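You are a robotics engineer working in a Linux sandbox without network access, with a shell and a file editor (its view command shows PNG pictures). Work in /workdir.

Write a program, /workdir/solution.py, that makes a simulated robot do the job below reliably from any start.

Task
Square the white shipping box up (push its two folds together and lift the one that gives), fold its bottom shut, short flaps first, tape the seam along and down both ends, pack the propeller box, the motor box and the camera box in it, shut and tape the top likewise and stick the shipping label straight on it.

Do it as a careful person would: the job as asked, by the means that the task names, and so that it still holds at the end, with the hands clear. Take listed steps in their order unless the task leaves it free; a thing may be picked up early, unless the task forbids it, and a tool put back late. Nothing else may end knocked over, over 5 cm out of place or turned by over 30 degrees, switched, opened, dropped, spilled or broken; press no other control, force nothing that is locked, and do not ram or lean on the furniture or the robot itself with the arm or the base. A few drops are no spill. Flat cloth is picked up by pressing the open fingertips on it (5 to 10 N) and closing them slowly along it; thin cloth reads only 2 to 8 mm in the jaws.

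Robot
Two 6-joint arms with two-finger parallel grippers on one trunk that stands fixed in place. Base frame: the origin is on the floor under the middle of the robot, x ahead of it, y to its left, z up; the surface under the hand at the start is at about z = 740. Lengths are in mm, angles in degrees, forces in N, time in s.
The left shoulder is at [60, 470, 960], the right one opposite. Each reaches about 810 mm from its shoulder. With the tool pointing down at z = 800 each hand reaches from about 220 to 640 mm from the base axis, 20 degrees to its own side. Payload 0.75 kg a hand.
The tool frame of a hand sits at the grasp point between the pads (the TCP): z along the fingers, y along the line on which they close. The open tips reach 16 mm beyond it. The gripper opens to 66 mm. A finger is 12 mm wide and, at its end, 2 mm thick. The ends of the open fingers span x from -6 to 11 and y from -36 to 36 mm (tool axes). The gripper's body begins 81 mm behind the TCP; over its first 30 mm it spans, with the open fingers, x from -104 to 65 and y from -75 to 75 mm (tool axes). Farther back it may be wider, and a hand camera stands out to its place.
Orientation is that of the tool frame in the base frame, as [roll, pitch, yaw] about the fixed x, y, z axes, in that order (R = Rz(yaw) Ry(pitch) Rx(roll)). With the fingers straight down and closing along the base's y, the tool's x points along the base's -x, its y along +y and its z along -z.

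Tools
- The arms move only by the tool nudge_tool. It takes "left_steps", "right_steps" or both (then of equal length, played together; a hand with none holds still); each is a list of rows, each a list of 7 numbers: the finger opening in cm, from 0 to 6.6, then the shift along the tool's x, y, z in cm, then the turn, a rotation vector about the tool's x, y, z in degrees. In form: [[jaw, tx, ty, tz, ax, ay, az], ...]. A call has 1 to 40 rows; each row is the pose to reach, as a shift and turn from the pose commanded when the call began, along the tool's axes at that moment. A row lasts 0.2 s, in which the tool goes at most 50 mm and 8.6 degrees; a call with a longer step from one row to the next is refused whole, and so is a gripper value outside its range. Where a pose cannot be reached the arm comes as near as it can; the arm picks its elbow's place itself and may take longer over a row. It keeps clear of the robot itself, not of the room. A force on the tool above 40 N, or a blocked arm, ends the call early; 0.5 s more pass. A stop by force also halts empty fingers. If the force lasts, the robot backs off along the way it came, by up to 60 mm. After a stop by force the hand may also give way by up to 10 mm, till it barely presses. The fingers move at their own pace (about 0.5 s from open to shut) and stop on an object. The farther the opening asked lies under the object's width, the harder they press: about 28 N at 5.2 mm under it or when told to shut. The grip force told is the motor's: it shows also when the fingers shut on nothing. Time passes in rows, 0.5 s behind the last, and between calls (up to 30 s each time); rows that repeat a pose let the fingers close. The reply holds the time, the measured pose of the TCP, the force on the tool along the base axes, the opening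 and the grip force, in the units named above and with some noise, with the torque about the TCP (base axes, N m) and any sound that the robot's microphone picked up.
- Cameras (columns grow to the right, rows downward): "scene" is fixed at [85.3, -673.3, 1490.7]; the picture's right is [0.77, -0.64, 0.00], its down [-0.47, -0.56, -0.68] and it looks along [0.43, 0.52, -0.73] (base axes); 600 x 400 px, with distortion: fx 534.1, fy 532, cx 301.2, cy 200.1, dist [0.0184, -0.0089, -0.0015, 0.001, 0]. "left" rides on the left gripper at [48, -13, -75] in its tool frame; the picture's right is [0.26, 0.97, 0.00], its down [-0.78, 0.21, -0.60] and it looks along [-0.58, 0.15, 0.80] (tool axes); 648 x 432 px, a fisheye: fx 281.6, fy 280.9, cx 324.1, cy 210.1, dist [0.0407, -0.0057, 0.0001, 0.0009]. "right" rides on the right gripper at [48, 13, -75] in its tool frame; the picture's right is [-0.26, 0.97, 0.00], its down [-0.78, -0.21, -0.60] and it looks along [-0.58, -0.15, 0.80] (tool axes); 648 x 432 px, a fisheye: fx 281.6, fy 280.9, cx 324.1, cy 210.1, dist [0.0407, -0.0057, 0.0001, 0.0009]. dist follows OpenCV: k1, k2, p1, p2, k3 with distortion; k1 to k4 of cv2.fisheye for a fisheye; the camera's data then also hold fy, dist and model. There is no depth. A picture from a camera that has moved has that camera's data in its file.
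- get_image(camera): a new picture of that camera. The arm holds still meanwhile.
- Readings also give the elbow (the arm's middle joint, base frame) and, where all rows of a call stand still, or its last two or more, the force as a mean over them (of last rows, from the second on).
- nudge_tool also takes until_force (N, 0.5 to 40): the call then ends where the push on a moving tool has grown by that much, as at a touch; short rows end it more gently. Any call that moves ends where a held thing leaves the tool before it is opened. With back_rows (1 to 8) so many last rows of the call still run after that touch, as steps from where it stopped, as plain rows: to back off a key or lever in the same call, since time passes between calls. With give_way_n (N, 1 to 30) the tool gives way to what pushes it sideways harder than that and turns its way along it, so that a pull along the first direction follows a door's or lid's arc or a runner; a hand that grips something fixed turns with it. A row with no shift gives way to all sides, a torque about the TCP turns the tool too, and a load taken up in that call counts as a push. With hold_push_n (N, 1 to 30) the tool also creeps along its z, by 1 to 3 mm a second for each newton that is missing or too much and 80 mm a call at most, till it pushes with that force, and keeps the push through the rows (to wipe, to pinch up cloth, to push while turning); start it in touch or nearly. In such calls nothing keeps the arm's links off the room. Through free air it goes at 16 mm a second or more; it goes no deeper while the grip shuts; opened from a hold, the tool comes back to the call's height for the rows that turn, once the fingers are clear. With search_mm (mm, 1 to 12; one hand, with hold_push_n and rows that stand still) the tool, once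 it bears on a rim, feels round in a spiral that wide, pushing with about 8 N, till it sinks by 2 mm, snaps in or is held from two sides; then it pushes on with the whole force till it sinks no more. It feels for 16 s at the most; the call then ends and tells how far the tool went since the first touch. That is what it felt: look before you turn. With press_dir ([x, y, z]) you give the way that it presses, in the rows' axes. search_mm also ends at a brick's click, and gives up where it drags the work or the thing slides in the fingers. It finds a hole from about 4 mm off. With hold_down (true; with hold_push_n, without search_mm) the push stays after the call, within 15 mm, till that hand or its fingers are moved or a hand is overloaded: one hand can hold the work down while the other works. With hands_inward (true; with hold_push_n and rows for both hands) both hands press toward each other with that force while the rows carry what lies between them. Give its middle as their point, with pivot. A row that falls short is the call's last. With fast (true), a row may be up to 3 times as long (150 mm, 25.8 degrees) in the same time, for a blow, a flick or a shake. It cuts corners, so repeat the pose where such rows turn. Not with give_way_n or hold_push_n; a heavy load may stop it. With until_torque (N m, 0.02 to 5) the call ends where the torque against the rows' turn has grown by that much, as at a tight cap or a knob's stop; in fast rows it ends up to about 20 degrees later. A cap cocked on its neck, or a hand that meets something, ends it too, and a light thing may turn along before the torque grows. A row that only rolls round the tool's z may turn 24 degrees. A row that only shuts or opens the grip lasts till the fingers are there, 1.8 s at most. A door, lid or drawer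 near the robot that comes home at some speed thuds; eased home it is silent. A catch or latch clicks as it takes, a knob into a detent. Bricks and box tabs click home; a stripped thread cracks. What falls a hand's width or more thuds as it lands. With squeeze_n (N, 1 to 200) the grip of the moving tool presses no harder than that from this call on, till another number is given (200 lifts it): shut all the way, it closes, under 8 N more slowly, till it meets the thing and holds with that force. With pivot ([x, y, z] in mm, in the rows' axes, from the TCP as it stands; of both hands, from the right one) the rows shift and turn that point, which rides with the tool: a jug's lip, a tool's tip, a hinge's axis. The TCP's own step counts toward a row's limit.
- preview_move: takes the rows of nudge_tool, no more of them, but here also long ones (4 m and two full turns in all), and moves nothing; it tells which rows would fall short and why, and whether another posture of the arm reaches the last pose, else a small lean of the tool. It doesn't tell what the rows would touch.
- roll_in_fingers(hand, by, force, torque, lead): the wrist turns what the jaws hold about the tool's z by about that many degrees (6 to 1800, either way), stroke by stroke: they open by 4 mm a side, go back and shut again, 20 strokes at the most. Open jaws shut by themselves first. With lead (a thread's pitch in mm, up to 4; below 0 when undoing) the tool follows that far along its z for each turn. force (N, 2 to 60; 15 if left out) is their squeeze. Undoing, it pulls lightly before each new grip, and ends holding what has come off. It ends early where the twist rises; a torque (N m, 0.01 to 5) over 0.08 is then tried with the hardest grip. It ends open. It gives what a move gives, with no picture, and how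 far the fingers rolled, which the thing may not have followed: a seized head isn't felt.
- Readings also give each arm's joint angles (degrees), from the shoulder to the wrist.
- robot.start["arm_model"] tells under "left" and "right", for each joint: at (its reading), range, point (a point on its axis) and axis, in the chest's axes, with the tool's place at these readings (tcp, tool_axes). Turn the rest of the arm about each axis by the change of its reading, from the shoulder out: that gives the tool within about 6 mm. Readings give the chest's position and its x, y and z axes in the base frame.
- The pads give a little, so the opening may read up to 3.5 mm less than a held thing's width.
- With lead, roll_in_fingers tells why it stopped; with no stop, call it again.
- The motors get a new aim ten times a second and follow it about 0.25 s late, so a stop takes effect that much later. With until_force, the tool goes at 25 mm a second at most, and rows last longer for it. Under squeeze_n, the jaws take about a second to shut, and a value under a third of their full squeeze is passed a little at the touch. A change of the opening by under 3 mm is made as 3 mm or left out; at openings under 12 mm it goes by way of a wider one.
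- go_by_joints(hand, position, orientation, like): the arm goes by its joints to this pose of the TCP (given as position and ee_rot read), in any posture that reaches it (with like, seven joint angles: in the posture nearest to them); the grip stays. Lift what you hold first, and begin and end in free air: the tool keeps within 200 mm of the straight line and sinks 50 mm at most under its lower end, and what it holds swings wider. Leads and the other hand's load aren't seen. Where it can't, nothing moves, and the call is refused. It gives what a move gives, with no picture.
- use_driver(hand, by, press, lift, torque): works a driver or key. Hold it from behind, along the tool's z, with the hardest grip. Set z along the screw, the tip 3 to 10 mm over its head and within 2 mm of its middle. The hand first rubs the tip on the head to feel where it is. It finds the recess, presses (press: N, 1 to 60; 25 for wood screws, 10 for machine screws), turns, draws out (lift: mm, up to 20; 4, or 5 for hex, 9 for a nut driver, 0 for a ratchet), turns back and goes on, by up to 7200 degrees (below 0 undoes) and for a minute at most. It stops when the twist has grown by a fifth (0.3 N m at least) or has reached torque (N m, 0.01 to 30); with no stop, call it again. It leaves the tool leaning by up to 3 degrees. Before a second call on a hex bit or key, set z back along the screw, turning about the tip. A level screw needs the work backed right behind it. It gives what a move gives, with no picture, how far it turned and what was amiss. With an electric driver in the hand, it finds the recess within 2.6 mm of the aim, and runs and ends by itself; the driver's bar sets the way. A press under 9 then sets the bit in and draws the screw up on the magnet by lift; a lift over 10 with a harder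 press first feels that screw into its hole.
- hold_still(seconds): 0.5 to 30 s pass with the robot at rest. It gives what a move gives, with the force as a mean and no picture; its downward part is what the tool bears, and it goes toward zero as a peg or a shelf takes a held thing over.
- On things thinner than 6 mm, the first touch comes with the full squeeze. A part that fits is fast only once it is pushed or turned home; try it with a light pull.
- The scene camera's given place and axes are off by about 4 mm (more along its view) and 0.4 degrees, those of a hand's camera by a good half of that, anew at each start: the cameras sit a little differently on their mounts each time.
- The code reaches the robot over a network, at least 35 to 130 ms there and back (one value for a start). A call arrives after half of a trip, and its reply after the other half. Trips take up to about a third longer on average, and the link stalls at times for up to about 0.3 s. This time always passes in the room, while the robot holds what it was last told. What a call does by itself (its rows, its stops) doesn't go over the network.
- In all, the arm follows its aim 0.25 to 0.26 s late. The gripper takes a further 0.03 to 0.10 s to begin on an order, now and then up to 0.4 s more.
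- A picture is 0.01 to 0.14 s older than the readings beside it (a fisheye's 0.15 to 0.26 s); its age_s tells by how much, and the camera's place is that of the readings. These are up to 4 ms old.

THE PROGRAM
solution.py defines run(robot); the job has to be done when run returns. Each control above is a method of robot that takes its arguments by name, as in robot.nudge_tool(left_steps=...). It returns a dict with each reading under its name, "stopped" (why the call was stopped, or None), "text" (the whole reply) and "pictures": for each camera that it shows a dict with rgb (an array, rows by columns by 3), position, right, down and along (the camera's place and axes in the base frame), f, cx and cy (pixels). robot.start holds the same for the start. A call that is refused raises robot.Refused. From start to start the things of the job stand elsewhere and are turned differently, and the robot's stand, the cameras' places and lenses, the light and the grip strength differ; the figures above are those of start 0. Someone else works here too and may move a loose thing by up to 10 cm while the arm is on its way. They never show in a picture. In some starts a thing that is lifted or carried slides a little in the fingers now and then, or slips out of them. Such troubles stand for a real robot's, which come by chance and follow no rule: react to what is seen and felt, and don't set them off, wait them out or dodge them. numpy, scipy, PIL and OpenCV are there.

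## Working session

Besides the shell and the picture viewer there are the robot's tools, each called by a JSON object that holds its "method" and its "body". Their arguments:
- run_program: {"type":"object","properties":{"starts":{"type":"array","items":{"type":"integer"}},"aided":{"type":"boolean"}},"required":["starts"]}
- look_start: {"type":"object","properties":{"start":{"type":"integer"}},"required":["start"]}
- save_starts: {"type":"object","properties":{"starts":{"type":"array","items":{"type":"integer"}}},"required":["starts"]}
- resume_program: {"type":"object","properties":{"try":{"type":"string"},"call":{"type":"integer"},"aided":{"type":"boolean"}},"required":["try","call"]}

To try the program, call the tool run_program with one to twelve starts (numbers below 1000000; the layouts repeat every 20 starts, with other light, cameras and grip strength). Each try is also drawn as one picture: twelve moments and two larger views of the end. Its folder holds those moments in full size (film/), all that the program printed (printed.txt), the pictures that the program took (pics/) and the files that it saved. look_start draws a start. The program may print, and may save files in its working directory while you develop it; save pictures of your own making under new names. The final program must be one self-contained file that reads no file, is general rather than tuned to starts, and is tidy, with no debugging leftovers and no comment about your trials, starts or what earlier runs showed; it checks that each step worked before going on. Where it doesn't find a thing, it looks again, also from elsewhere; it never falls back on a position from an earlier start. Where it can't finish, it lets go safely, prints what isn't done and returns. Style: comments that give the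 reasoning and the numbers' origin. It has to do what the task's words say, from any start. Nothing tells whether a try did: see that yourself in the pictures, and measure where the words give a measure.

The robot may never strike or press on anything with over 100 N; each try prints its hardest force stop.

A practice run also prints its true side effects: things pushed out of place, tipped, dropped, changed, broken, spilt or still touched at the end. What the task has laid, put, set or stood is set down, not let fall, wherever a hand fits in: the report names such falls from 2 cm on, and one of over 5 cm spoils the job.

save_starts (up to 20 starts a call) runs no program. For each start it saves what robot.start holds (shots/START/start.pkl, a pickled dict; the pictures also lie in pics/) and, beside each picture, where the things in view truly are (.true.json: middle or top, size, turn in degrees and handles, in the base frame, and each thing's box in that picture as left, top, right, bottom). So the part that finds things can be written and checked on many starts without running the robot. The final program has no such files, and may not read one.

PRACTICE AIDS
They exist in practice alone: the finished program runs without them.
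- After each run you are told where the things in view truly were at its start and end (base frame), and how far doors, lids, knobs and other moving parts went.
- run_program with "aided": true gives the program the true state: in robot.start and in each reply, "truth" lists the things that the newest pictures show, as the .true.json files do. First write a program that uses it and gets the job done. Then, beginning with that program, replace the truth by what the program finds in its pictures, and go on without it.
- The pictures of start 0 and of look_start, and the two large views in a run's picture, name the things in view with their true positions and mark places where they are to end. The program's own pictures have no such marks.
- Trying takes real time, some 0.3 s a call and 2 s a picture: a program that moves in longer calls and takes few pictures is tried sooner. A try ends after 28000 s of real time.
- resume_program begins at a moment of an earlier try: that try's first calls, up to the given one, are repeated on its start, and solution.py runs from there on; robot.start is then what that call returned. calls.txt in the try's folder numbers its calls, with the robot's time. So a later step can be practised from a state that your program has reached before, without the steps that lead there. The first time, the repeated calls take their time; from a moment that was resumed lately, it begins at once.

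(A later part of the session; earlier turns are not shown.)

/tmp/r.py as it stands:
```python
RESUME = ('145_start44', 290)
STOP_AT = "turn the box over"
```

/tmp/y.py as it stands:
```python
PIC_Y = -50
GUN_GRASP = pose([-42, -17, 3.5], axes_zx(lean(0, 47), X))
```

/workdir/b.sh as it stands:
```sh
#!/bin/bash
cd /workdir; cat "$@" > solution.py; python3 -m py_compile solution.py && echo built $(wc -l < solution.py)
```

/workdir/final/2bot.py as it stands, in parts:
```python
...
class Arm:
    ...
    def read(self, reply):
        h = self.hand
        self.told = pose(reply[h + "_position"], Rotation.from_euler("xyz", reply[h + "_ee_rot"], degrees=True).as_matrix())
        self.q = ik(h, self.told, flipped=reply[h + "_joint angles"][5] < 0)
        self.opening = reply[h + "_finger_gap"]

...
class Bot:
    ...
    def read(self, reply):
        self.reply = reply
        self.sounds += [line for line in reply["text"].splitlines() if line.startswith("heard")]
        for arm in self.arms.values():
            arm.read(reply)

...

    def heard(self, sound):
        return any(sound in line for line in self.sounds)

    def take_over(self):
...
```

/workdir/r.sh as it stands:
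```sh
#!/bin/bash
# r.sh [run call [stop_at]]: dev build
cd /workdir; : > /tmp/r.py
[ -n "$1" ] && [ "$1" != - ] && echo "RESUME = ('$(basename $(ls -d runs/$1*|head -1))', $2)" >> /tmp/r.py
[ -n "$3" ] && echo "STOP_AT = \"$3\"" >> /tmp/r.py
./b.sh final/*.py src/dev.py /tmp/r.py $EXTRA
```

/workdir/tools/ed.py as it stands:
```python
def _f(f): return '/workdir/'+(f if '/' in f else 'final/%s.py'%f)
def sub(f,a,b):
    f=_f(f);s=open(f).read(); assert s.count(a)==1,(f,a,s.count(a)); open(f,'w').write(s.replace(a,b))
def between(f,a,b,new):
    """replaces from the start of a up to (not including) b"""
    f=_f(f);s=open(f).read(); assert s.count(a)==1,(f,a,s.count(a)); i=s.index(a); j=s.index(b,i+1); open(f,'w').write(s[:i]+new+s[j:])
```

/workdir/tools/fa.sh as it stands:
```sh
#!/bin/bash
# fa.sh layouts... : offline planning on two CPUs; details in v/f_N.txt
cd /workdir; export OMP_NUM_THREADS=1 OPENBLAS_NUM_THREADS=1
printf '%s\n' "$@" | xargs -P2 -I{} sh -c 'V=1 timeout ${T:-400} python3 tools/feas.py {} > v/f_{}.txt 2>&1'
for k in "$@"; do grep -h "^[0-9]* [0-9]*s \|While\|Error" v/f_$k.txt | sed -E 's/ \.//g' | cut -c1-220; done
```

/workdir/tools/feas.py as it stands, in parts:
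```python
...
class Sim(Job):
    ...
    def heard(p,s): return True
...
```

```bash
cd /workdir && sed -n 300,540p final/6acts.py
```

```text
            roll([(inside, *first, -side * push, 0, 4)])
            if abs(roller_at()[1]) < 100:
                raise Hindered("the box gives way to the tape gun")
            bot.listen()
            roll([(inside, *last, -side * push, -side * 3, 4)])
            if bot.heard("rip"):
                return
            roll([(side * 132, *last, 0, 0, 5)])
            grasp = checked_grasp()
        raise Hindered("the tape does not stick to the box's end")

    def along_lid(rows):
        bot.listen()
        roll(rows)
        if not bot.heard("rip") or bot.heard("snap"):
            raise Hindered("the tape does not stick to the seam")

    def on_seam(height):
        return rim @ tip_at([0, 85, height], lean(-90, 38), Y, -2)

    def beside_seam(height):
        return rim @ tip_at([62, 10, height], lean(180 + swing, 48), rz(swing) @ X, -2)

    def checked_grasp():
        held = bot.hold("right", gun, GUN_GRASP)
        if (np.array(gap(held, GUN_GRASP)) > [12, 13]).any():
            raise Hindered("the tape gun has slid in the fingers")
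        return held

    grasp = checked_grasp()
    bot.jaws(left=62)
    bot.arrive(box, left=on_seam(85))
    bot.move(left=on_seam(62))
    bot.settle("left")
    bot.move(left=on_seam(25), step=8, push={"left": -14 * Z})
    bot.jaws(left=40)
    bot.move(left=on_seam(CARD), step=5, push={"left": -20 * Z})
    bot.travel(right=roller(-150, -42, -10))
    grasp = checked_grasp()
    bot.move(right=roller(-150, -42, -10))
    bot.settle("right")
    along_wall(-1, (-42, -10), (0, -5))
    along_lid([(-120, 16, 8, 5, 0, 4), (-110, 16, 15, 2, -2, 4), (-105, 12, 17, 3, -7, 4), (-62, 12, 20, 3, -7, 5)])
    # The tape now holds the flaps, and the left hand clears the seam. It goes on holding the box down.
    bot.move(left=on_seam(30), step=8)
    bot.jaws(left=30)
    bot.move(left=beside_seam(40))
    bot.move(left=beside_seam(CARD), step=8, push={"left": -20 * Z})
    # The gun rocks in the jaws by 4 degrees either way. So the roller rides 5 mm higher on the lid than is read, and
    # once it has dropped over the far edge, which is felt for, it hangs 10 mm lower and farther out.
    along_lid([(85, 11, 25, 3, -8, 6), (104, 8, 55, 2, -8, 6)])
    level = roller_at()[2]
    for y in range(108, 144, 4):
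        roll([(y, 8, 55, 0, -8, 2)])
        if roller_at()[2] < level - 5:
            break
    along_wall(1, (-2, steepest), (-48, steepest))
    # Drawn away from the box, the tape tightens over the blade and is cut.
    roll([(132, -48, steepest, 0, 0, 5), (130, -20, steepest, 0, 0, 3), (134, 30, 45, 0, 0, 5), (134, 110, 25, 0, 0, 8)])
    bot.move(left=beside_seam(40), step=12)


class Clasp:
    """Both hands on opposite walls, pressing toward each other. The right one's shut fingers bear the box, but only with a
    corner, so they are swung to the side. The left one's slide on the wall and just back it.
    """

    def __init__(self, bot, half, force, tilt, swing):
        self.bot, self.half, self.force, self.tilt, self.swing = bot, half, force, tilt, swing

    def poses(self, frame, out=0):
        # Shut fingers form a wedge. Unless they meet the wall at 37 degrees or more, their side touches it and twists the box.
        slant = max(45, np.degrees(np.arcsin(sin(37) / cos(self.swing))))
        return {"left": frame @ tip_at([self.half + out + 5.5 * sin(self.tilt), 0, 0], lean(180, 90 - self.tilt), Z),
                "right": frame @ tip_at([-self.half - out - 3, 0, 0], lean(self.swing, slant), -Z)}

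    def move(self, frames, share=1, step=8):
        for poses in map(self.poses, frames):
            self.bot.move(**poses, squeeze=share * self.force, step=step, turn=5)
            wanted, found = (gap(at["left"], at["right"])[0] for at in (poses, {h: self.bot.pose(h) for h in HANDS}))
            if found < wanted - 14:
                raise Hindered("the box is not between the hands")

    def take(self, box, frame, opening):
        self.bot.jaws(left=opening, right=0)
        self.bot.arrive(box, **self.poses(frame, 25))
        self.bot.settle(*HANDS)
        self.bot.move(**self.poses(frame), step=5)
        for share in (1 / 3, 2 / 3, 1):
            self.move([frame], share)

    def set_down(self, frame):
        low = shifted(frame, -3 * Z)
        self.move([low], step=4)
        # Shut fingers can cling to the wall and draw the box after them.
        self.bot.jaws(right=12)
        self.bot.move(**{h: [T] * 4 for h, T in self.poses(low).items()})
        self.bot.move(**self.poses(frame, 25), step=6)


def flip(bot, box, aside, *way):
    """Turns the box over in its place. Lifted below its centre of weight, it rolls over its flaps and comes to hang upright.

    The fingertips take it 25 mm below that centre and `aside` of it. Up to 5 mm aside, friction would keep it from tipping.
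    """
    def at(height, y=aside):
        return box.ground() @ pose([0, y, height])

    # With the joints' friction, 18 N just stays under the force stop.
    clasp = Clasp(bot, SHORT / 2 + CARD, 18, *way)
    clasp.take(box, at(87), 24)
    for roll in range(20, 270, 30):
        bot.sweep(moved(at(min(87 + 2 * roll, 150)) @ pose(R=rx(roll)) @ inv(at(87)), box.balls()))
    # If it hangs askew, its low edge lands first. It is then laid down about that edge.
    clasp.move([at(height) for height in (105, 120, 135, 150, 165)] + [at(130, -25), at(112, -12), at(101, -5)])
    clasp.set_down(at(93, 0))


def shove(bot, box, target, turn, *way):
    """Carries the box between the hands, by its long walls or (turn 90) by its ends, once its flaps give no hold."""
    # Flared flaps would be in the way of hands at the long walls.
    turn = 90 if box.flaps.value.min() < -10 else turn
    start, end = (b.rim() @ pose(-28 * Z, rz(turn)) for b in (box, target or box))
    clasp = Clasp(bot, (LONG / 2 if turn else SHORT / 2) + CARD, 13, *way)
    clasp.take(box, start, OPEN)
    frames = [shifted(blend(start, end, s), 9 * Z) for s in np.linspace(0, 1, 7)]
    clasp.move(frames)
    for T in frames[2::2]:
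        bot.sweep(moved(T @ inv(start), box.balls()))
    clasp.set_down(end)


def flare(bot, box, slants):
    """Bends the long top flaps outward, where they stay at some 30 degrees: between upright ones no hand fits in."""
    rim = box.rim()

    def astride(side, x, height):
        return rim @ tip_at([side * (x + OPEN / 2), 0, height + 2], lean(-90 * side, slants[side < 0]), side * Y)

    def swing(first, last, force):
        angles = np.linspace(first, last, 6)
        bot.move(**both(lambda side: [astride(side, SHORT / 2 + 55 * sin(a), 55 * cos(a)) for a in angles]),
                 push=both(lambda side: rim[:3, :3] @ vec(side * cos(last), 0, -sin(last)) * force), wait=2)

    bot.jaws(left=OPEN, right=OPEN)
    bot.arrive(box, **both(astride, 60, 98))
    bot.settle(*HANDS, tolerance=2)
    bot.move(**both(astride, 60, 55), step=12)
    bot.move(**both(astride, 72, 55), step=6)
    swing(0, 34, 8)
    swing(34, 68, 8)
    bot.sweep(box.at(flaps=[0, 0, -70, -70]).balls())
    swing(68, 15, 0)
    bot.move(**both(astride, 85, 98))


def ware_grasp(ware, turn, slant=22, off=None, skew=0):
    """From above, across the ware's width; as given, it is the grasp for packing."""
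    point = [ware.slot[4] if off is None else off, 0, ware.size[2] / 2 - 3]
    return pose(R=rz(turn)) @ pose(point, rz(skew) @ axes_zx(lean(0, slant), -X))


def stow(bot, box, ware):
    """Sets the ware in the left hand down in its slot."""
    x, y, turn, roll, _ = ware.slot

    def above(height):
        # High up the left arm does not reach the far end, so the ware goes there as it sinks.
        place = [x, np.interp(height, [120, 180], [y, 24]), 2 * CARD + ware.size[2] / 2 - ware.sunk + height]
        return box.ground() @ pose(place, rx(-roll) @ rz(turn - 90 * round(heading(grasp[:, 2]) / 90))) @ grasp

    grasp = bot.hold("left", ware, ware_grasp(ware, 0))
    bot.arrive(box, left=above(180))
    grasp = bot.hold("left", ware, grasp)
    bot.move(left=[above(180), above(120), above(100)], step=12)
    bot.settle("left")
    bot.move(left=above(3 + ware.width / 2 * sin(roll)), step=8)
    bot.release("left")
    bot.grip(left=ware.width + 10)
    bot.move(left=[above(120), above(180)], step=15)


def label_grasp(skew, bend):
    """The fingertips are 14 mm in from the free end. They point `skew` off the label's length and `bend` down against it."""
    R = ry(bend) @ rz(skew) @ axes_zx(X, -Y)
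    return pose(vec(-43, -0.3 * skew, 0) - R @ [3.5, 0, 16], R)


def peel(bot, label, skew):
    """Pinches the label's free end and peels it off upward. It then hangs 15 degrees below the fingers' line."""
    def at_label(back, *shift):
        return label.frame() @ shifted(label_grasp(skew, 18), shift) @ pose(-back * Z)

    bot.jaws(left=24)
    bot.travel(right=REST["right"])
    bot.arrive(label, left=at_label(35, 0, 0, 0))
    for back in (25, 0):
        bot.move(left=at_label(back, 0, 0, 0), step=5)
        bot.settle("left")
    bot.grip(left=0)
    bot.move(left=[at_label(0, x, 0, z) for x, z in ((0, 12), (3, 30), (10, 55), (20, 85), (20, 130))], step=4)
    bot.hold("left", label, label_grasp(skew, -15))


LABEL_X = 32.0    # on the lid's half at +x; its edge stays 8 mm from the lid's


def stick(bot, box, label, skew, swing):
    """Sets the label's far end on the lid and lowers the rest about it; the right hand holds it down and rubs it on."""
    lid = box.rim() @ pose([LABEL_X, 0, 5.5], rz(-90))

    def lowered(angle, dip, back=0, up=0):
        """The label's line slopes by `angle` down to its far end, the fingers' line by `dip`."""
        root = pose(vec(57 - 100 * cos(angle) - back, 0, 100 * sin(angle) + up), ry(dip + 15))
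        return lid @ root @ pose([43, 0, 0]) @ grasp

    def pressing(x, height):
        return lid @ tip_at([x, 0, height], lean(180 + swing, 25), rz(swing) @ X)

    def press(x):
        bot.move(right=pressing(x, 15), step=10)
        bot.move(right=pressing(x, -1), step=4, push={"right": -8 * Z})

    grasp = bot.hold("left", label, label_grasp(skew, -15))
    bot.jaws(right=50)
    bot.arrive(box, left=lowered(36, 20, up=40), right=pressing(95, 50))
    # The pinched end is stiff for 24 mm beyond the fingertips. Pressed onto the lid, it is levered against the lower
    # finger and sticks there for good; so the fingers stay flat and stop 11 mm above the lid.
    for angle in (36, 30, 22, 14, 8):
        bot.move(left=lowered(angle, np.interp(angle, [8, 36], [26, 20])), step=4)
        bot.settle("left")
    bot.move(left=lowered(4.5, 26), step=2)
    bot.release("left")
    press(20)
    bot.jaws(left=12)
    bot.move(left=[lowered(4.5, 26, 1)] * 3 + [lowered(2, 31, 3), lowered(2, 31, 52, 1)], step=3)
    bot.move(left=lowered(2, 31, 77, 57))
    for last, x in zip((20, 48, -10, -30), (48, -10, -30, -50)):
        bot.move(right=pressing(last, 15), step=6)
        press(x)
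    bot.move(right=[pressing(-50, 15), pressing(0, 70)], step=10)
```

```bash
cd /workdir && cat final/8plan.py final/9job.py
```

```text
# ---------------------------------------------------------------------------------------------------------------
# Planning. The arms reach little, so each stage of the work has its own place, found by rehearsing it there.
# An order is (space, action, arguments...); the space holds what the action must not touch.

AMPLE, FAIR, SCANT = 16.0, 8.0, -4.0    # room that ends a search; that needs no better place; that will do at a pinch

# The ways in which an action can be done, the plainest first.
WAYS = {
    slide: [((along, *left), right) for along in (0, -45, 45, -90) for left in ((36, -90, 90), (24, -90, 90), (40, -60, 0), (40, -30, 0))
            for right in ((0, 0, 1), (0, 0, -1), (0, -12, 1), (45, 0, 1))],
    stand_up: [(1,), (-1,)],
    carry: [(slants,) for slants in itertools.product((0, 20, -20), repeat=2)],
    crease: [(slants,) for slants in itertools.product((12, 22, 2), repeat=2)],
    fold: [(swings,) for swings in itertools.product((35, 50, 20), repeat=2)],
    topple: list(itertools.product((15, 40, -10), (0, 180, 90, 270))),
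    heave: [(along, facing, slant, drag) for along in (-120, -80) for drag in (0, 100, 200) for slant in (0, 25, -25) for facing in (-1, 1)],
    tape: list(itertools.product((66,), (0, 25, -25))),
    flip: list(itertools.product((50, 40), (-30, -45))),
    shove: list(itertools.product((0, 90), (55, 42, 65), (-30, -45, 30))),
    flare: [(slants,) for slants in itertools.product((12, 24, 0), repeat=2)],
    stick: [(0,), (-30,), (30,)],
}


class Planner(Looker):
    def __init__(self, robot):
        super().__init__(robot)
        self.handling, self.scant = self.box, SCANT

    def best(self, need, space, action, *arguments):
        """The rehearsal of an order's roomiest way, or None if no way has more room than `need`."""
        best = None
        for way in WAYS.get(action, [()]):
            rehearsal = self.rehearse(space, need, action, *arguments, *way)
            if rehearsal.room > need:
                best, need = rehearsal, rehearsal.room + 2
                best.way = way
                if need > AMPLE:
                    break
        return best

    def room(self, need, orders):
        """The least room that the orders have, or `need` if they have no more than that."""
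        least = AMPLE
        for order in orders:
            best = self.best(need, *order)
            if not best:
                return need
            least = min(least, best.room)
        return least

    def do(self, action, thing, *arguments, touching=()):
        best = self.best(self.scant, self.space([thing, *touching]), action, thing, *arguments)
        if not best:
            raise NoRoom(f"no room to {action.__name__.replace('_', ' ')} the {thing.name}")
        action(self, thing, *arguments, *best.way)

    def take(self, thing, *how):
        self.handling = thing
        self.do(pick, thing, *how)

    def lay(self, thing, place):
        """A thing that has turned in the fingers may have to be laid down farther from the robot."""
        order = put, thing, thing.holder.hand, inv(thing.in_hand)
        places = (shifted(place, x * X) for x in (0, 30, 60, 90))
        self.do(*order, next((T for T in places if self.best(self.scant, self.space(), *order, T)), place))
        self.handling = self.box

    def cleared(self):
        """The space that the box would have if the wares were out of its way."""
        return self.space([self.box, *self.wares])

    def room_for(self, work, box, need=-99):
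        """The room of the orders that `work` gives for this box. A corner may stand out over the table's edge a little."""
        support = self.inside_mat(box.footing()) + 62
        return min(support, self.room(need, work(box))) if support > need else need

    def site(self, work, model, around, transport, *details):
        """A copy of `model` at the place where `work` has most room and to which `transport` can bring the box.

        A coarse grid is searched from `around` outward, then the best place is improved by random steps.
        """
        space, box = self.cleared(), self.box
        start = self.best(self.scant, space, transport, box, None, *details)
        if not start:
            return None
        # Getting there need be no roomier than setting out.
        allowance = 2 + max(0, AMPLE - start.room)
        best, most, scale = model.at(*around), -60, vec(3, 3, 1)

        def places():
            grid = vec(*itertools.product(range(-6, 7), range(-5, 6), range(-3, 4))) * 9 * scale
            yield from around + grid[np.linalg.norm(grid / scale, axis=1).argsort()]
            for reach in np.geomspace(8, 1.5, 250):
                yield best.where.value[:3] + reach * scale * self.chance.normal(size=3)

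        for place in places():
            there = model.at(*place)
            need = most + 0.5
            room = self.room_for(work, there, need)
            way = room > need and self.best(max(need - allowance, min(need, self.scant)), space, transport, box, there, *details)
            if way:
                best, most = there, min(room, way.room + allowance * (way.room > self.scant))
                if most >= AMPLE:
                    break
        return best if most > self.scant else None

    def grasps(self, space, need, ware, hand="left", slants=(22,), offs=(None,), skews=(0,)):
        """The ways (hand, grasp) to pick up the ware with more room than `need`, the roomiest and plainest first."""
        turns = range(0, 360, 90 if ware.size[0] == ware.width else 180)
        ways = [(hand, ware_grasp(ware, turn, slant, off, skew)) for skew in skews for off in offs for slant in slants for turn in turns]
        rooms = [min(self.rehearse(space, need, pick, ware, *way).room, AMPLE) for way in ways]
        return [ways[k] for k in np.argsort(np.negative(rooms), kind="stable") if rooms[k] > need]

    def any_grasps(self, space, ware):
        """A few ways for each hand. Odd grasps are taken only where plain ones have little room."""
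        end = (ware.size[0] - 46) / 2
        plain, odd = ((0, 22, 40), (0,)), ((0, 22, 40, -20, 55), (0, end, -end))
        # Set more askew, or farther from the ware's near end, a finger would come down on its edge.
        askew = (0, 22, 40, 55), (-end,), (14, -14)
        for need, variety in [(FAIR, plain), *itertools.product((FAIR, 3, self.scant), (odd, askew))]:
            yield [way for hand in HANDS for way in self.grasps(space, need, ware, hand, *variety)[:3]]

    def clear(self, orders, box):
        """Parks the wares that lie in the way of the orders, or that could not be picked up once the box is like `box`."""
        swept = np.vstack([balls for order in orders for balls in self.best(-np.inf, *order).swept])
        for _ in range(2 * len(self.wares)):
            if not any(self.park(ware, swept, box) for ware in self.wares if not ware.packed):
                return

    def park(self, ware, swept, box):
        """Moves the ware, if need be, to a place on the far left from which it can be packed. Tells whether it did."""
        now, then = self.space([ware]), self.space([ware, self.box], [box])
        low = swept[swept[:, 2] - swept[:, 3] < TABLE + 60]

        def merit(x, y, *_):
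            clearance = (np.hypot(low[:, 0] - x, low[:, 1] - y) - low[:, 3]).min(initial=999) - ware.size[0] / 2
            return min(clearance, AMPLE) + 0.2 * y

        packable = self.grasps(then, 0, ware)
        if packable and Space(ware.blocks()).gap(swept) > FAIR:
            return False
        least = merit(*ware.where.value) + 10 if packable else -np.inf
        spots = [spot for spot in itertools.product(range(230, 520, 20), range(-60, 440, 20)) if self.inside_mat([spot]) > 20]
        spots = sorted((spot for spot in spots if merit(*spot) > least), key=lambda spot: -merit(*spot))
        for ways in self.any_grasps(now, ware):
            # What only the right hand can take, it may just pass on to the left one.
            spaces = [then] + [now] * all(hand == "right" for hand, _ in ways)
            for space, spot, turn in itertools.product(spaces if ways else [], spots, range(0, 360, 45)):
                there = ware.at(*spot, turn)
                if self.inside_mat(there.solids()[0][0]) < 0 or now.gap(moved(there.frame(), ware.own_balls)) < 20:
                    continue
                for way in ways:
                    if self.rehearse(now, AMPLE, put, ware, *way, there.frame()).room > AMPLE and self.grasps(space, FAIR, there):
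                        self.take(ware, *way)
                        self.lay(ware, there.frame())
                        return True
        return False


# ---------------------------------------------------------------------------------------------------------------
# The job

CREASED, HALF_SHUT, SHUT, FLARED = 86.0, 45.0, 90.0, -32.0    # where flaps rest after each treatment
SQUARING_PLACE, WORK_PLACE = vec(360, -60, 10), vec(360, -45, 48)    # near these, both arms reach the box best
TRIES = 8


class Job(Planner):
    def __init__(self, robot):
        super().__init__(robot)
        self.outcomes, self.gun_home, self.skew, self.aside = [], None, None, 9
        self.jams, self.jammed, self.taped, self.labelled = 0, False, set(), False

    def change_box(self, outcomes, action, *arguments):
        """Does something to the box, and looks which of the possible outcomes has come about. Gives the pictures."""
        self.handling, self.outcomes = self.box, [*outcomes, self.box.at()]
        self.do(action, self.box, *arguments)
        return self.look_at_box()

    def evidence(self, shots, guess, others):
        """Either way up the box has the same outline, but a seam that is known to be taped has to show its tape."""
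        taped = isinstance(guess, Box) and guess.stance in self.taped
        return super().evidence(shots, guess, others) + (1000 * (share(shots, guess.tape_track()[0][0], TAPE) - 0.4) if taped else 0)

    def look_at_box(self):
        outcomes, self.outcomes = self.outcomes, []
        return self.look(self.box, *outcomes)

    def make_room(self, work, around, transport, *details):
        """Sees to it that `work`, a function of the box that gives orders, has room: moves the box, parks the wares."""
        box = self.box
        # A box is set down a few mm off its aim; only a lack of room is worth moving it again.
        for need in (FAIR, 2, -1):
            room = self.room_for(work, box)
            there = room < need and self.site(work, box, around, transport, *details)
            if not there or self.room_for(work, there) < room + 3:
                break
            self.clear([(self.cleared(), transport, box, there, *details), *work(there)], there)
            self.change_box([there], transport, there, *details)
        self.clear(work(box), box)

    def gun_room(self, gun):
        return self.rehearse(self.space([self.gun]), SCANT, pick, gun, "right", GUN_GRASP).room

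    def gun_spot(self):
        """The place farthest to the right at which the gun can be taken for taping."""
        for y, x, turn in itertools.product(range(-700, -400, 20), range(400, 600, 20), (10, 0, 20, 30)):
            there = self.gun.at(x, y, turn, stance="plate")
            if self.inside_mat(np.vstack([corners for corners, _ in there.solids()])) > 0 and self.gun_room(there) > AMPLE:
                return there
        return self.gun_home

    def gun_is_ready(self):
        in_the_way = self.box.stance == "lying" and self.gun.where.value[1] > self.gun_spot().where.value[1] + 60
        return len(self.taped) == 2 or not in_the_way and self.gun_room(self.gun) > 0

    def gun_is_home(self):
        far, turned = gap(self.gun.frame(), self.gun_home.frame())
        return far < 25 and turned < 12

    def heaving_spot(self):
        """A place in the middle of the free mat where the hanging gun can be laid down."""
        gun, space = self.gun, self.space([self.gun])
        start = self.best(self.scant, space, heave, gun, None)
        for turn, x, y in itertools.product((10, 50, -30, 90, -90), (420, 380, 460), (-540, -480, -600)) if start else []:
            there = gun.at(x, y, turn, stance="plate")
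            if self.inside_mat([there.where.value]) > 60 and self.best(min(FAIR, start.room - 3), space, heave, gun, there):
                return there
        raise NoRoom("no room to turn the tape gun over")

    def move_gun(self, there):
        gun = self.handling = self.gun
        if gun.stance in ("roller", "roll"):
            self.do(topple, gun)
            gun.rest("plate")
        elif gun.stance == "plate" and self.best(self.scant, self.space([gun]), pick, gun, "right", PLAIN_GUN_GRASP):
            self.take(gun, "right", PLAIN_GUN_GRASP)
            self.lay(gun, there.frame())
        else:
            there = self.heaving_spot()
            self.do(heave, gun, there)
            gun.become(there)
        self.look(gun)

    def open_box(self):
        box, space = self.box, self.cleared()
        self.make_room(lambda b: [(space, open_up, b), (space, stand_up, b.at(corner=35), None)], box.where.value[:3], slide)
        self.change_box([box.at(corner=corner) for corner in (35, 25, 45, 14)], open_up)

    def stand_box(self):
        box, space = self.box, self.cleared()
        self.make_room(lambda b: [(space, stand_up, b, None)], box.where.value[:3], slide)

        def work(b):
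            return [(space, carry, b, b.at(corner=90), 137)]

        there = self.site(work, box.at(corner=box.corner + 10, stance="on flaps"), SQUARING_PLACE, stand_up)
        if not there:
            raise NoRoom("no room to stand the box up")
        self.clear([(space, stand_up, box, there), *work(there)], there)
        self.change_box([there, there.at(corner=box.corner), box.at(corner=2)], stand_up, there)

    def square_box(self):
        # Bent corners spring back by 47 degrees.
        box, space, bend = self.box, self.cleared(), 90 + 47 * np.sign(90 - self.box.corner)
        self.make_room(lambda b: [(space, carry, b, b.at(corner=90), bend)], SQUARING_PLACE, carry, None)
        self.change_box([box.at(corner=90), box.at(corner=80)], carry, box.at(corner=90), bend)

    def shutting(self, box, first=0):
        """The orders that shut the box's upper end, from the `first` on, and the one that gets it away afterwards."""
        space, shut = self.cleared(), box.at(flaps=SHUT)
        return [(space, crease, box, 22), (space, fold, box), (space, tape, box, self.gun),
                (space, flip, shut, self.aside) if box.stance == "on flaps" else (space, shove, shut, None)][first:]

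    def crease_short_flaps(self):
        box = self.box
        self.make_room(self.shutting, WORK_PLACE, *((carry, None) if box.flaps.value[:2].max() < 12 else (shove,)))
        outcomes = [box.at(flaps=[*short, *box.flaps.value[2:]]) for short in itertools.product((CREASED, 20), repeat=2)]
        self.change_box(outcomes, crease, max(12, 22 - 5 * self.jams))
        self.jammed = False

    def fold_long_flaps(self):
        box = self.box
        self.make_room(lambda b: self.shutting(b, 1), box.where.value[:3], shove)
        self.change_box([box.at(flaps=[CREASED, CREASED, *long]) for long in itertools.product((HALF_SHUT, 8), repeat=2)], fold)
        # Long flaps that both stay upright have jammed on short ones that stand too high. Those get a tighter pinch.
        self.jammed = box.flaps.value[2:].max() < 28
        self.jams += self.jammed

    def note_if_taped(self):
        """Only tape keeps the long flaps flat. Both ends are then looked at; if one cannot be, the tape's sound has to do."""
        box = self.box
        if box.flaps.value[2:].min() > 75:
            track = box.tape_track()
            shots = self.views([box.rim()[:3, 3]] * 2) + self.views(*zip(*[(points.mean(axis=0), heading(-outward)) for points, outward in track[1:]]))
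            if min(share(shots, points, TAPE, outward, unseen=1) for points, outward in track) > 0.85:
                self.taped.add(box.stance)

    def tape_seam(self):
        box, gun, place = self.box, self.gun, self.gun.frame()
        self.make_room(lambda b: self.shutting(b, 2), box.where.value[:3], shove)
        self.take(gun, "right", GUN_GRASP)
        self.hold("right", gun, GUN_GRASP)
        self.outcomes = [box.at(flaps=SHUT), box.at()]
        self.do(tape, box, gun)
        box.flaps.expect(SHUT)
        self.lay(gun, place)
        self.look_at_box()
        self.note_if_taped()

    def turn_over(self):
        box, space = self.box, self.cleared()

        def upright(b):
            return b.at(corner=180 - b.corner, stance="on bottom", flaps=0)

        self.make_room(lambda b: [(space, flip, b, self.aside), (space, carry, upright(b), None, None)], box.where.value[:3], shove)
        self.change_box([upright(box)], flip, self.aside)
        # Should it not have tipped, it is taken farther from its middle.
        self.aside += 4

    def packing(self, box):
        space = self.cleared()
        return [(space, flare, box)] * bool(box.flaps.value[2:].max() > -20) + [(space, stow, box, ware) for ware in self.wares if not ware.packed]

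    def flare_long_flaps(self):
        box = self.box
        self.make_room(self.packing, WORK_PLACE, carry, None)
        self.change_box([box.at(flaps=[0, 0, *long]) for long in itertools.product((FLARED, -10), repeat=2)], flare)

    def pack(self, ware):
        self.make_room(self.packing, WORK_PLACE, carry, None)
        grasps = self.grasps(self.space([ware]), self.scant, ware)
        if not grasps:
            raise NoRoom(f"no room to pick up the {ware.name}")
        self.take(ware, *grasps[0])
        self.do(stow, self.box, ware)
        if not self.note_if_packed(ware, [self.shoot("left")]):
            raise Hindered(f"the {ware.name} is not to be seen in the box")
        self.look_at_box()

    def note_if_packed(self, ware, shots):
        """The smallest ware covers 8 percent of the box's floor."""
        ware.packed = share(shots, self.box.floor_points(), ware.shapes[0][1]) > 0.03
        if ware.packed:
            self.things.remove(ware)
        return ware.packed

    def stick_label(self):
        box, label, space = self.box, self.label, self.cleared()
        if not label.holder:
            free = [box, label, self.feeder, *self.wares]
            self.skew = next((skew for skew in (-30, -15, 0, -45) if self.best(FAIR, self.space(free), peel, label, skew)), -30)
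            self.make_room(lambda b: [(self.space(free, [b]), peel, label, self.skew), (space, stick, b, label, self.skew)], box.where.value[:3], shove)
            self.handling = label
            self.do(peel, label, self.skew, touching=[self.feeder])
        shots = self.change_box([], stick, label, self.skew)
        # The label hides the tape on its side of the seam.
        self.labelled = share(shots, apply(box.rim(), [(x, y, CARD) for x in (4, 10) for y in range(-40, 41, 10)]), TAPE) < 0.2
        if self.labelled:
            self.things.remove(label)

    def steps(self):
        """Each step with the test of whether it is done."""
        box, turned = self.box, self.box.stance == "on bottom"
        short, long = box.flaps.value[:2], box.flaps.value[2:]

        def shutting(end, stance, past):
            return [(f"fold the {end}'s short flaps", past or stance in self.taped or short.min() > 70 and not self.jammed, self.crease_short_flaps),
                    (f"fold the {end}'s long flaps", past or stance in self.taped or long.min() > 28, self.fold_long_flaps),
                    (f"tape the {end}", past or stance in self.taped, self.tape_seam)]

        return [("lay the tape gun ready", self.gun_is_ready(), lambda: self.move_gun(self.gun_spot())),
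                ("open the flat box", box.stance != "lying" or box.corner > 18, self.open_box),
                ("stand the box bottom up", box.stance != "lying", self.stand_box),
                ("square the box", turned or short.min() > 70 or abs(box.corner - 90) < 4, self.square_box),
                *shutting("bottom", "on flaps", turned),
                ("turn the box over", turned, self.turn_over),
                ("bend the long top flaps out", turned and (long.max() < -20 or self.wares[-1].packed), self.flare_long_flaps),
                *((f"pack the {ware.name}", ware.packed, functools.partial(self.pack, ware)) for ware in self.wares),
                *((name, turned and done, act) for name, done, act in shutting("top", "on bottom", False)),
                ("stick the label on", self.labelled, self.stick_label),
                ("put the tape gun back", self.gun_is_home(), lambda: self.move_gun(self.gun_home))]

    def let_go(self):
        """Draws both hands back from whatever they touch, and puts back what they hold."""
        for arm in self.arms.values():
            if arm.held and arm.opening < arm.held.width - 8:
                arm.held.set_free()
        self.grip(**{h: min(OPEN, arm.opening + 12) for h, arm in self.arms.items() if not arm.held})
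        # The tape gun goes far enough for its tape to be cut, while the left hand still holds the box down.
        for h, arm in reversed(self.arms.items()):
            arm.goal = arm.pose
            if self.space().gap(self.balls(h)) < 10:
                away = shifted(arm.goal, (130 if arm.held is self.gun else 60) * unit(Z - 0.5 * arm.goal[:3, 2]))
                if self.rehearse(Space(self.fixed), SCANT, lambda bot: bot.travel(**{h: away})).room > SCANT:
                    self.move(**{h: away}, step=6)
        if self.handling.holder and self.handling is not self.label:
            self.lay(self.handling, self.handling.at().frame())

    def recover(self):
        """After a hindrance: lets go, and looks how far the step has got and where the thing that it handled now is."""
        self.let_go()
        thing, shots = self.handling, self.look_at_box()
        if thing in self.wares and self.box.stance == "on bottom" and self.note_if_packed(thing, shots):
            return
        if thing is not self.box and not thing.holder:
            # The job can go on until the thing is needed again.
            with contextlib.suppress(GiveUp):
                self.look(thing)
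        if self.box.stance not in self.taped:
            self.note_if_taped()

    def attempt(self, name, act):
        self.handling = self.box
        for action in (act, self.recover, self.recover):
            try:
                return action()
            except Hindered as why:
                print(f"While trying to {name}: {why}.")
                # The rehearsals err on the safe side by a centimetre.
                self.scant -= 4 * isinstance(why, NoRoom)
        raise GiveUp(f"could not {name}")

    def work(self):
        """Always takes the first step that is not done, so that one that has come undone is done again."""
        tries = collections.Counter()
        while True:
            name, act = next(((name, act) for name, done, act in self.steps() if not done), (None, None))
            if not name:
                return
            if not tries[name]:
                self.scant, self.doubted = SCANT, []
            tries[name] += 1
            if tries[name] > TRIES:
                raise GiveUp(f"could not {name}")
            self.attempt(name, act)

    def run(self):
        try:
            self.take_over()
            self.survey()
            self.gun_home = self.gun.at()
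            self.work()
            print("The box is packed, taped and labelled.")
        except (GiveUp, Hindered) as why:
            undone = [name for name, done, _ in self.steps() if not done] if self.gun_home else ["everything"]
            print(f"Giving up: {why}. Not done: {'; '.join(undone)}.")
            with contextlib.suppress(Hindered):
                self.let_go()
        with contextlib.suppress(Hindered):
            self.travel(**REST)


def run(robot):
    Job(robot).run()
```

```bash
cd /workdir && python3 - <<'E'
exec(open('/workdir/tools/ed.py').read())
sub('3plan','''    def heard(self, sound):
        return True
''','''    def heard(self, sound):
        return sound == "rip"
''')
E
cp -r final final_bak19; cat tools/feas.py | head -80; (tools/fa.sh $(seq 20 39) > v/fa_all.txt 2>&1 &) ; cat final/7look.py
```

```text
import sys,pickle,time,glob,os
for f in sorted(glob.glob('/workdir/final/[1-9]*.py')): exec(compile(open(f).read(),f,'exec'))
np.set_printoptions(suppress=True,linewidth=200,precision=0)
L=pickle.load(open('/workdir/v/layouts.pkl','rb'))
class R0: start=pickle.load(open('/workdir/shots/10/start.pkl','rb'))
exec(open('/workdir/tools/why.py').read())
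VERB=os.environ.get('V')
share=lambda shots,points,colour,outward=None: 0 if outward is None else 1
class Sim(Job):
    """ideal robot, no vision"""
    def __init__(p,k):
        super().__init__(R0);p.k=k;l=L[k];p.log=[]
        p.things=p.wares+[p.box,p.gun,p.label,p.feeder,p.leaflet]
        for t in p.things: t.where.expect(l['label' if t is p.feeder else t.name])
        for h in HANDS: p.arms[h].errors.expect(l['err'][h]);p.arms[h].goal=p.arms[h].pose
        p.mat=l['mat'];p.fixed=[block([500, y, TABLE], [1000, 1000, 80]) for y in (p.mat[:, 0, 1].min() - 570, p.mat[:, 0, 1].max() + 570)]
    def take_over(p,*h): pass
    def survey(p): p.travel(**REST)
    def follow(p,rows,push=None,squeeze=0,wait=1):
        for h,R in rows.items(): a=p.arms[h];a.q=R[-1];a.goal=a.pose;a.opening=max(a.jaw,a.held.width if a.held else 0)
    def settle(p,*a,**k): pass
    def grip(p,**o):
        p.jaws(**o)
        for h in o: p.arms[h].opening=p.arms[h].jaw_sent=o[h]
    def shoot(p,c): pass
    def heard(p,s): return True
    def look(p,thing,*g):
        if g: thing.become(g[0])
        p.views([thing.frame()[:3,3]]*2)
    def check(p,*a): pass
    def hold(p,hand,thing,grasp):
        if not thing.holder: thing.taken_by(p.arms[hand],inv(grasp));p.arms[hand].opening=thing.width
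        return inv(thing.in_hand)
    def park(p,ware,swept,box):
        a=ware.where.value.copy();t=time.time();r=super().park(ware,swept,box)
        if r or time.time()-t>0.3:
            p.log.append(('park:' if r else 'NOPARK:')+ware.name[0])
            if VERB: print('   park',ware.name,r,a,ware.where.value,'%.0fs'%(time.time()-t))
        return r
    def do(p,action,thing,*args,touching=()):
        b=p.best(-200,p.space([thing,*touching]),action,thing,*args)
        p.log.append('%s:%.0f'%(action.__name__[:5],min(b.room,99)) if b.room<FAIR or action in (slide,shove,carry) else '.')
        if action is pick and thing in p.wares: p.log[-1]+='[%s%.0f%s]'%(args[0][0],np.degrees(np.arccos(-args[1][2,2]))*np.sign(1),'/%d'%args[2] if args[2] else '') if args[0]=='right' or args[2] or -args[1][2,2]<0.9 else ''
        if VERB and (b.room<AMPLE or VERB=='2'): print('  ',b.way,thing.where.value,*[a.where.value for a in args if isinstance(a,Box)],end=' ');why(p,p.space([thing,*touching]),action,thing,*args,*b.way,top=2)
        super().do(action,thing,*args,touching=touching)
    def note_if_packed(p,ware,shots): ware.packed=True;p.things.remove(ware);return True
    def note_if_taped(p): p.taped.add(p.box.stance)
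    def attempt(p,name,act):
        if name==os.environ.get('STOP'): raise GiveUp('')
        super().attempt(name,act)
    def recover(p):
        if p.scant<-10: raise GiveUp('hindered')
if __name__=='__main__':
    for k in [int(a) for a in sys.argv[1:]] or L:
        p=Sim(k);t=time.time()
        try: p.survey();p.gun_home=p.gun.at();p.work()
        except GiveUp: pass
        print(k,'%.0fs'%(time.time()-t),' '.join(p.log),flush=True)


# ---------------------------------------------------------------------------------------------------------------
# Looking

# Joint angles from which the hand cameras see the whole mat. They are spread over the postures that the job needs,
# so that each joint's zero error shows, and they keep 100 mm above the table.
SURVEY = {
    "left": [(-16, 21, 112, -89, 81, -38), (-21, 12, 104, -67, 60, -105), (-54, 38, 56, -2, 91, -95), (-67, 38, 65, 17, 87, 7),
             (-39, 43, 50, -41, 91, 40), (-84, 55, 46, 63, 96, 125), (-90, 25, 86, 65, 40, 146), (-91, 8, 116, 69, 64, 90),
             (-54, -6, 131, -18, 19, 87)],
    "right": [(-24, -22, 135, 34, 90, -54), (-23, -17, 144, 62, 49, 104), (-5, 16, 114, 60, 84, 70), (60, 48, 41, 5, 80, 136),
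              (61, 10, 109, -10, 34, 12), (68, -26, 152, -66, 36, -10), (45, 34, 74, -9, 111, -49), (70, 50, 52, -45, 113, -135),
              (97, 22, 104, -67, 78, -118)]}
OVERVIEW = {"left": [pose([300, 300, 1040], ry(200)), pose([370, 130, 1050], ry(180))],
            "right": [pose([360, -500, 1040], ry(195)), pose([370, -200, 1060], ry(180))]}
# Until they are found: where things may lie on the table, and where the leaflet may stand at the nearest.
UNSEEN_THINGS = [block([500, 0, 780], [700, 1600, 100]), block([547, -150, 871], [10, 1260, 282], ry(20)), block([800, -150, 870], [410, 1260, 280])]
# A thing counts as seen if the pictures have edges along this share of its outline; chance gives less than half of it.
# With the second share, no better fit is sought.
SEEN, SURE = 0.4, 0.6


class Looker(Mover):
    """Adds the cameras, and with them the knowledge of where the things are."""

    def __init__(self, robot):
        super().__init__(robot)
        self.mounts = {h: inv(arm.told) @ told_pose(robot.start["pictures"][h]) for h, arm in self.arms.items()}
        # How far each camera sits off its given place.
        self.seats = {"scene": Unknown([4, 4, 6, 0.4, 0.4, 0.4]), **{h: Unknown([2, 2, 3.5, 0.25, 0.25, 0.25]) for h in HANDS}}
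        self.wares = [Ware("propeller box", (140, 44, 30), YELLOW, (0, -40, 180, 10, 38)),
                      Ware("motor box", (52, 52, 40), RED, (41, 24, 0, 3, 0)),
                      Ware("camera box", (70, 48, 34), BLUE, (-32, 24, 180, 3, 8))]
        self.box, self.gun, self.label = Box(), Gun(), Label("label")
        self.feeder, self.leaflet = Feeder("label feeder"), Leaflet("leaflet")
        self.mat, self.doubted = None, []

    def shoot(self, camera):
        picture = self.robot.get_image(camera=camera)["pictures"][camera]
        T, seat, arm = told_pose(picture), self.seats[camera], self.arms.get(camera)
        if arm:
            q = arm.q = ik(camera, T @ inv(self.mounts[camera]))
        # The other arm cannot hide what a hand holds from that hand's camera.
        balls = np.vstack([true_balls(a, a.q, a.opening) for a in ([arm] if arm and arm.held else self.arms.values())])
        if arm:
            return Shot(picture, lambda: arm.pose_at(q) @ self.mounts[camera] @ nudged(seat.value), [arm.errors, seat], balls)
        return Shot(picture, lambda: T @ nudged(seat.value), [seat], balls)

    def others(self, thing):
        return [t for t in self.things if t is not thing]

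    def tour(self):
        """Pictures of the whole mat, from all those survey postures that are free."""
        shots = []
        self.travel(**REST)
        for h in HANDS:
            for T in OVERVIEW[h] + [fk(h, q) for q in SURVEY[h]]:
                if not self.things or self.rehearse(self.space(), 20, lambda bot: bot.travel(**{h: T})).room > 20:
                    self.travel(**{h: T})
                    shots.append(self.shoot(h))
            self.travel(**{h: REST[h]})
        return shots + [self.shoot("scene")]

    def survey(self):
        """Finds all things, and from them the errors of the arms and the cameras."""
        self.fixed, shots = UNSEEN_THINGS, []
        errors = [arm.errors for arm in self.arms.values()] + list(self.seats.values())
        things = [*self.wares, self.box, self.gun, self.label]
        for _ in range(2):
            shots += self.tour()
            rough_fit(shots, self.wares, errors)
            # The boxes, which both hands see, correct the arms so far that the rest can be found.
            for group in (things[:4], things):
                for thing in [thing for thing in (*group, self.leaflet) if thing.met < SURE]:
                    twins = list(seek(shots, thing))
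                    for twin in twins:
                        fit(shots, [twin])
                    thing.become(max(twins, key=lambda twin: twin.met))
                fit(shots, group, [self.leaflet], errors)
            missing = [thing.name for thing in things if thing.met < SEEN]
            if not missing:
                break
        else:
            raise GiveUp("cannot find the " + ", ".join(missing))
        fit(shots, [self.leaflet], things, reaches=WIDE)
        self.feeder.where.expect(self.label.where.value)
        self.things = [*things, self.feeder, self.leaflet]
        cells = np.stack(np.meshgrid(np.arange(100, 900, 10), np.arange(-800, 520, 10), TABLE), axis=3)[:, :, 0]
        kinds = np.array([shot.kind_at(shot.pixels(cells.reshape(-1, 3)).reshape(*cells.shape[:2], 2)) for shot in shots])
        green = (kinds == MAT).sum(axis=0) > 1 + 0.5 * (kinds != UNSEEN).sum(axis=0)
        green = cv2.morphologyEx(green.astype(np.uint8), cv2.MORPH_OPEN, np.ones((4, 4), np.uint8))
        self.mat = cv2.convexHull(cells[green > 0][:, :2].astype(np.float32))
        # Other work, all of it low, lies a hand's width beyond both ends of the mat.
        self.fixed = [block([500, y, TABLE], [1000, 1000, 80]) for y in (self.mat[:, 0, 1].min() - 570, self.mat[:, 0, 1].max() + 570)]

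    def inside_mat(self, points):
        """How far inside the mat's edge the outermost point is. The mat ends where the table does."""
        return min(cv2.pointPolygonTest(self.mat, (float(p[0]), float(p[1])), True) for p in points)

    def viewpoint(self, hand, target, azimuth):
        """A free pose from which the hand's camera looks past the fingers at the target, about toward `azimuth`."""
        space, plain = self.space(), (0, -20, 20, -45, 45)
        stands = [(elevation, *rest) for elevation, swings in ((48, plain), (60, plain), (40, (-60, 60)), (75, plain))
                  for rest in itertools.product((430, 370, 310), swings, (1, -1))]
        for elevation, distance, swing, up in stands:
            sight = lean(azimuth + swing, 90 - elevation)
            T = pose(target - distance * sight, axes_zx(sight, np.cross(up * Z, sight)) @ rx(-7)) @ inv(self.mounts[hand])
            if self.rehearse(space, 25, lambda bot: bot.travel(**{hand: T})).room > 25:
                return T
        return REST[hand]

    def views(self, targets, azimuths=(-60, 105)):
        """Pictures from all cameras; each hand looks at its target."""
        self.jaws(**{h: OPEN for h, arm in self.arms.items() if not arm.held})
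        self.travel(**{h: self.viewpoint(h, *aim) for h, *aim in zip(HANDS, targets, azimuths)})
        return [self.shoot(camera) for camera in self.seats]

    def look(self, thing, *guesses):
        """Looks at a thing from both sides and takes the state that fits best. Gives the pictures.

        The guesses are copies of the thing, the likeliest first. Unless one fits well, they are sought all over the mat, at
        last from many more places.
        """
        guesses, others, found = guesses or thing.guesses(), self.others(thing), []
        thing.become(guesses[0])
        shots = self.views([thing.frame()[:3, 3]] * 2)
        # A thing that may have fallen over has many ways to fit by half, and none that fits as well as it did.
        for effort, enough in enumerate((SURE, SURE, 0.3) if thing.stances else (SURE, SEEN, SEEN)):
            shots += self.tour() if effort == 2 else []
            for guess in guesses:
                for twin in seek(shots, guess) if effort else [guess.at()]:
                    fit(shots, [twin], others, reaches=WIDE)
                    found += [(twin, 10 * (guess is guesses[0]))] * int(twin.met > min(enough, SEEN))
            if any(twin.met > enough for twin, _ in found):
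                best, _ = max(found, key=lambda pair: self.evidence(shots, pair[0], others) + pair[1])
                thing.become(best)
                return shots
        raise GiveUp(f"cannot find the {thing.name}")

    def evidence(self, shots, guess, others):
        """Sight lines through the guess count against it where they show the mat, and for it where only it could hide the mat."""
        count = 200 * guess.met
        for shot in shots:
            eye, kind, through = shot.frames()[0][:3, 3], shot.kind[2::4, 2::4].ravel(), shot.covered_by([guess])
            hiding = shot.sight[through & ~shot.covered_by(others) & (kind != MAT) & (kind != UNSEEN) & (shot.sight[:, 2] < 0)]
            count += sum(self.inside_mat([eye + line * (TABLE - eye[2]) / line[2]]) > 0 for line in hiding) - np.sum(through & (kind == MAT))
        return count

    def arrive(self, thing, **poses):
        self.travel(**poses)
        return self.check(thing, [*poses] + ["scene"] * (thing is self.box))

    def check(self, thing, cameras, earlier=()):
        """Checks that a thing is still there, and gives the pictures. A small thing's place is measured anew from them."""
        shots, guess = [*earlier, *map(self.shoot, cameras)], thing.at()
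        fit(shots, [guess], self.others(thing))
        far, turned = gap(guess.frame(), thing.frame())
        if thing is self.box:
            # Either sign alone misleads: the hands hide much of the outline, and card in the shade looks as green as the mat.
            suspect = (guess.met < 0.25 or far > 8 or turned > 4) and share(shots, thing.inner_points(), MAT) > 0.04
        else:
            suspect = guess.met < SEEN or far > 15
            thing.become(thing.at() if suspect else guess)
        # An alarm is followed by a better look. If that found the thing in its place, the alarm is not raised again.
        if suspect and all((np.array(gap(T, thing.frame())) > [7, 3]).any() for T in self.doubted):
            self.doubted.append(thing.frame())
            raise Hindered(f"the {thing.name} seems to have been moved")
        return shots

    def hold(self, hand, thing, grasp):
        """Checks that the hand holds the thing, and gives the grasp as the hand's camera shows it."""
        on_table = not thing.holder
        self.bear(hand, thing, grasp)
        arm, shot = self.arms[hand], self.shoot(hand)
        if thing is self.label:
            # Its glue keeps it from sliding. It shows only its edge to this camera, but the feeder has to be bare.
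            left_behind = thing.at()
            fit([shot], [left_behind])
            if left_behind.met > 0.6:
                thing.set_free()
                raise Hindered("the label is still on its feeder")
            return grasp
        for droop in (0, -12, 12, -24, 24):
            thing.slip.expect([0, 0, 0, 0, droop, 0])
            fit([shot], [thing], reaches=WIDE)
            if thing.met > 0.5:
                break
        # What seems to be a shift or turn that the jaws forbid is an error of the camera.
        thing.taken_by(arm, nudged(thing.slip.value * [1, 0, 1, 0, 1, 0] * (thing.met > 0.5)) @ thing.in_hand)
        # If it seems to be sunk into the table, the hand is higher than reckoned and has to set it down lower.
        thing.sunk = thing.height - thing.frame()[2, 3] if on_table else thing.sunk
        return inv(thing.in_hand)
```

```bash
cd /workdir && echo "PIC_Y = 200" > /tmp/y.py && EXTRA="" ./r.sh && cat src/dev.py | head -80
```

```text
built 2574


# ---- development only
import pickle, time, traceback
np.set_printoptions(precision=1, suppress=True, linewidth=220)
_out = open('out.txt', 'w'); _print = print
def log(*a): _print(*a, file=_out, flush=True)
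MAX_H = 7; _h = []
def print(*a):
    _print(str(a[0])[:110]); log('PRINT', *a); _h.append(1)
    if len(_h) >= MAX_H and 'While' in a[0]: raise SystemExit
RESUME = None; VERB = False
TRUE = {'shipping box': 'white shipping box', 'tape gun': 'blue tape gun'}
class Count:
    def __init__(s, r): s.r = r; s.start = r.start; s.n = 0; s.Refused = r.Refused; s.truth = {}; s.heard = []; s.t = 0
    def __getattr__(s, k):
        f = getattr(s.r, k)
        def g(**kw):
            s.n += 1
            try: r = f(**kw)
            except s.Refused as e: log('  call', s.n, k, 'REFUSED', str(e)[:150]); raise
            s.t = r.get('t', s.t)
            if k == 'get_image':
                for x in r.get('truth') or []: s.truth[x['name']] = dict(x, n=s.n)
                return r
            extra = [l for l in r.get('text', '').split('\n') if l and not l.startswith(('t:', 'left_', 'right_', 'chest', 'left joints', 'right joints', 'stopped in')) and 'stops so far' not in l]
            s.heard += ['%d:%s' % (s.n, l[7:30]) for l in extra if l.startswith('heard')]; extra = [l for l in extra if not l.startswith('heard')]
            if r.get('stopped') or extra: log('  call', s.n, 'STOP', (r.get('stopped') or '')[:100], [e[:120] for e in extra])
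            return r
        return g
class Pick(pickle.Pickler):
    def persistent_id(s, o):
        if isinstance(o, Count): return 'robot'
        if isinstance(o, type) and globals().get(o.__name__) is o: return o.__name__
class Unpick(pickle.Unpickler):
    def persistent_load(s, k): return None if k == 'robot' else globals()[k]
_share = share
def share(shots, points, colour, outward=None, unseen=0):
    v = _share(shots, points, colour, outward, unseen)
    if colour == MAT or v < 0.9: log('    share', colour, len(points), '%.2f' % v)
    return v
class Dev(Job):
    def views(s, targets, *a):
        shots = super().views(targets, *a)
        if a:
            rim = s.box.rim()
            log('    tape', *[''.join('.+#'[int(2.99 * _share(shots, apply(rim, [(x, side * 113.5, z) for x in (-9, 0, 9)]), TAPE, side * rim[:3, 1]))] for z in range(-2, -75, -5)) for side in (-1, 1)],
                ''.join('.+#'[int(2.99 * _share(shots, apply(rim, [(x, y, CARD) for x in (-9, 9)]), TAPE, Z))] for y in range(-108, 109, 6)),
                'facing', *['%.2f' % (unit(x.frames()[0][:3, 3] - t) @ rim[:3, 1]) for x, t in zip(shots[1:], targets)])
        return shots
    def n(s): return s.robot.n
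    def shoot(s, camera):
        shot = super().shoot(camera); shot.n = s.n(); shot.camera = camera
        s.__dict__.setdefault('cams', {})[s.n()] = (camera, shot.frames()[0], np.vstack([true_balls(a, a.q, a.opening) for a in s.arms.values()])); return shot
    def tell(s, thing):
        tr = s.robot.truth; fresh = lambda k: tr[k] if k in tr and tr[k]['n'] > s.n() - 4 else None
        if thing is s.box:
            a = ' '.join(''.join(w[0] for w in k.replace('white shipping ', '').split()[1:3]).upper() + '=%.0f' % v['now'] for k, v in sorted(tr.items()) if 'now' in v and fresh(k) and abs(v['now']) > 3)
            t = fresh('white shipping box'); off = ''
            if t:
                W = [T @ [CARD / 2, 0, 0, 1] for T in thing.frames()[6::3]]
                d = min((w[:3] - t['centre'] for w in W), key=np.linalg.norm); off = 'off %s yaw %s tilt %s' % (d, t.get('yaw'), t.get('tilt'))
            return '%s %s fl %s met %.2f | %s %s' % (thing.stance, thing.where.value, thing.flaps.value.round(), thing.met, off, a)
        t = fresh(next((k for k in tr if thing.name in k and (thing.name != 'label' or k.endswith('label'))), ''))
        T = thing.frame()
        return '%s %s %s %.1f met %.2f | %s' % (thing.name, thing.stance if thing.stances and thing.stance != list(thing.stances)[0] else '', T[:3, 3], heading(T[:, 0]), thing.met, 'off %s yaw %s tilt %s' % (T[:3, 3] - t['centre'], t.get('yaw'), t.get('tilt')) if t else '')
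    def look(s, thing, *g):
        shots = super().look(thing, *g)
        log('  ', s.n(), 'look', s.tell(thing)); s.dump(); return shots
    def arrive(s, thing, **poses):
        r = super().arrive(thing, **poses)
        if thing is not s.box and VERB: log('  ', s.n(), 'arrive', s.tell(thing))
        return r
    def hold(s, hand, thing, grasp):
        r = super().hold(hand, thing, grasp); D = inv(grasp) @ r
        if VERB or thing.met < 0.5 or (np.array(gap(grasp, r)) > [5, 5]).any(): log('  ', s.n(), 'hold', s.tell(thing), 'moved', D[:3, 3], logr(D[:3, :3]))
        return r
    def do(s, action, thing, *args, touching=()):
        b = s.best(-200, s.space([thing, *touching]), action, thing, *args); n = s.n()
        log(' ', n, action.__name__, thing.name[:6], *(['room %.0f' % b.room, b.way] if b else ['NO ROOM']), *[a.where.value for a in args if isinstance(a, Box)])
```

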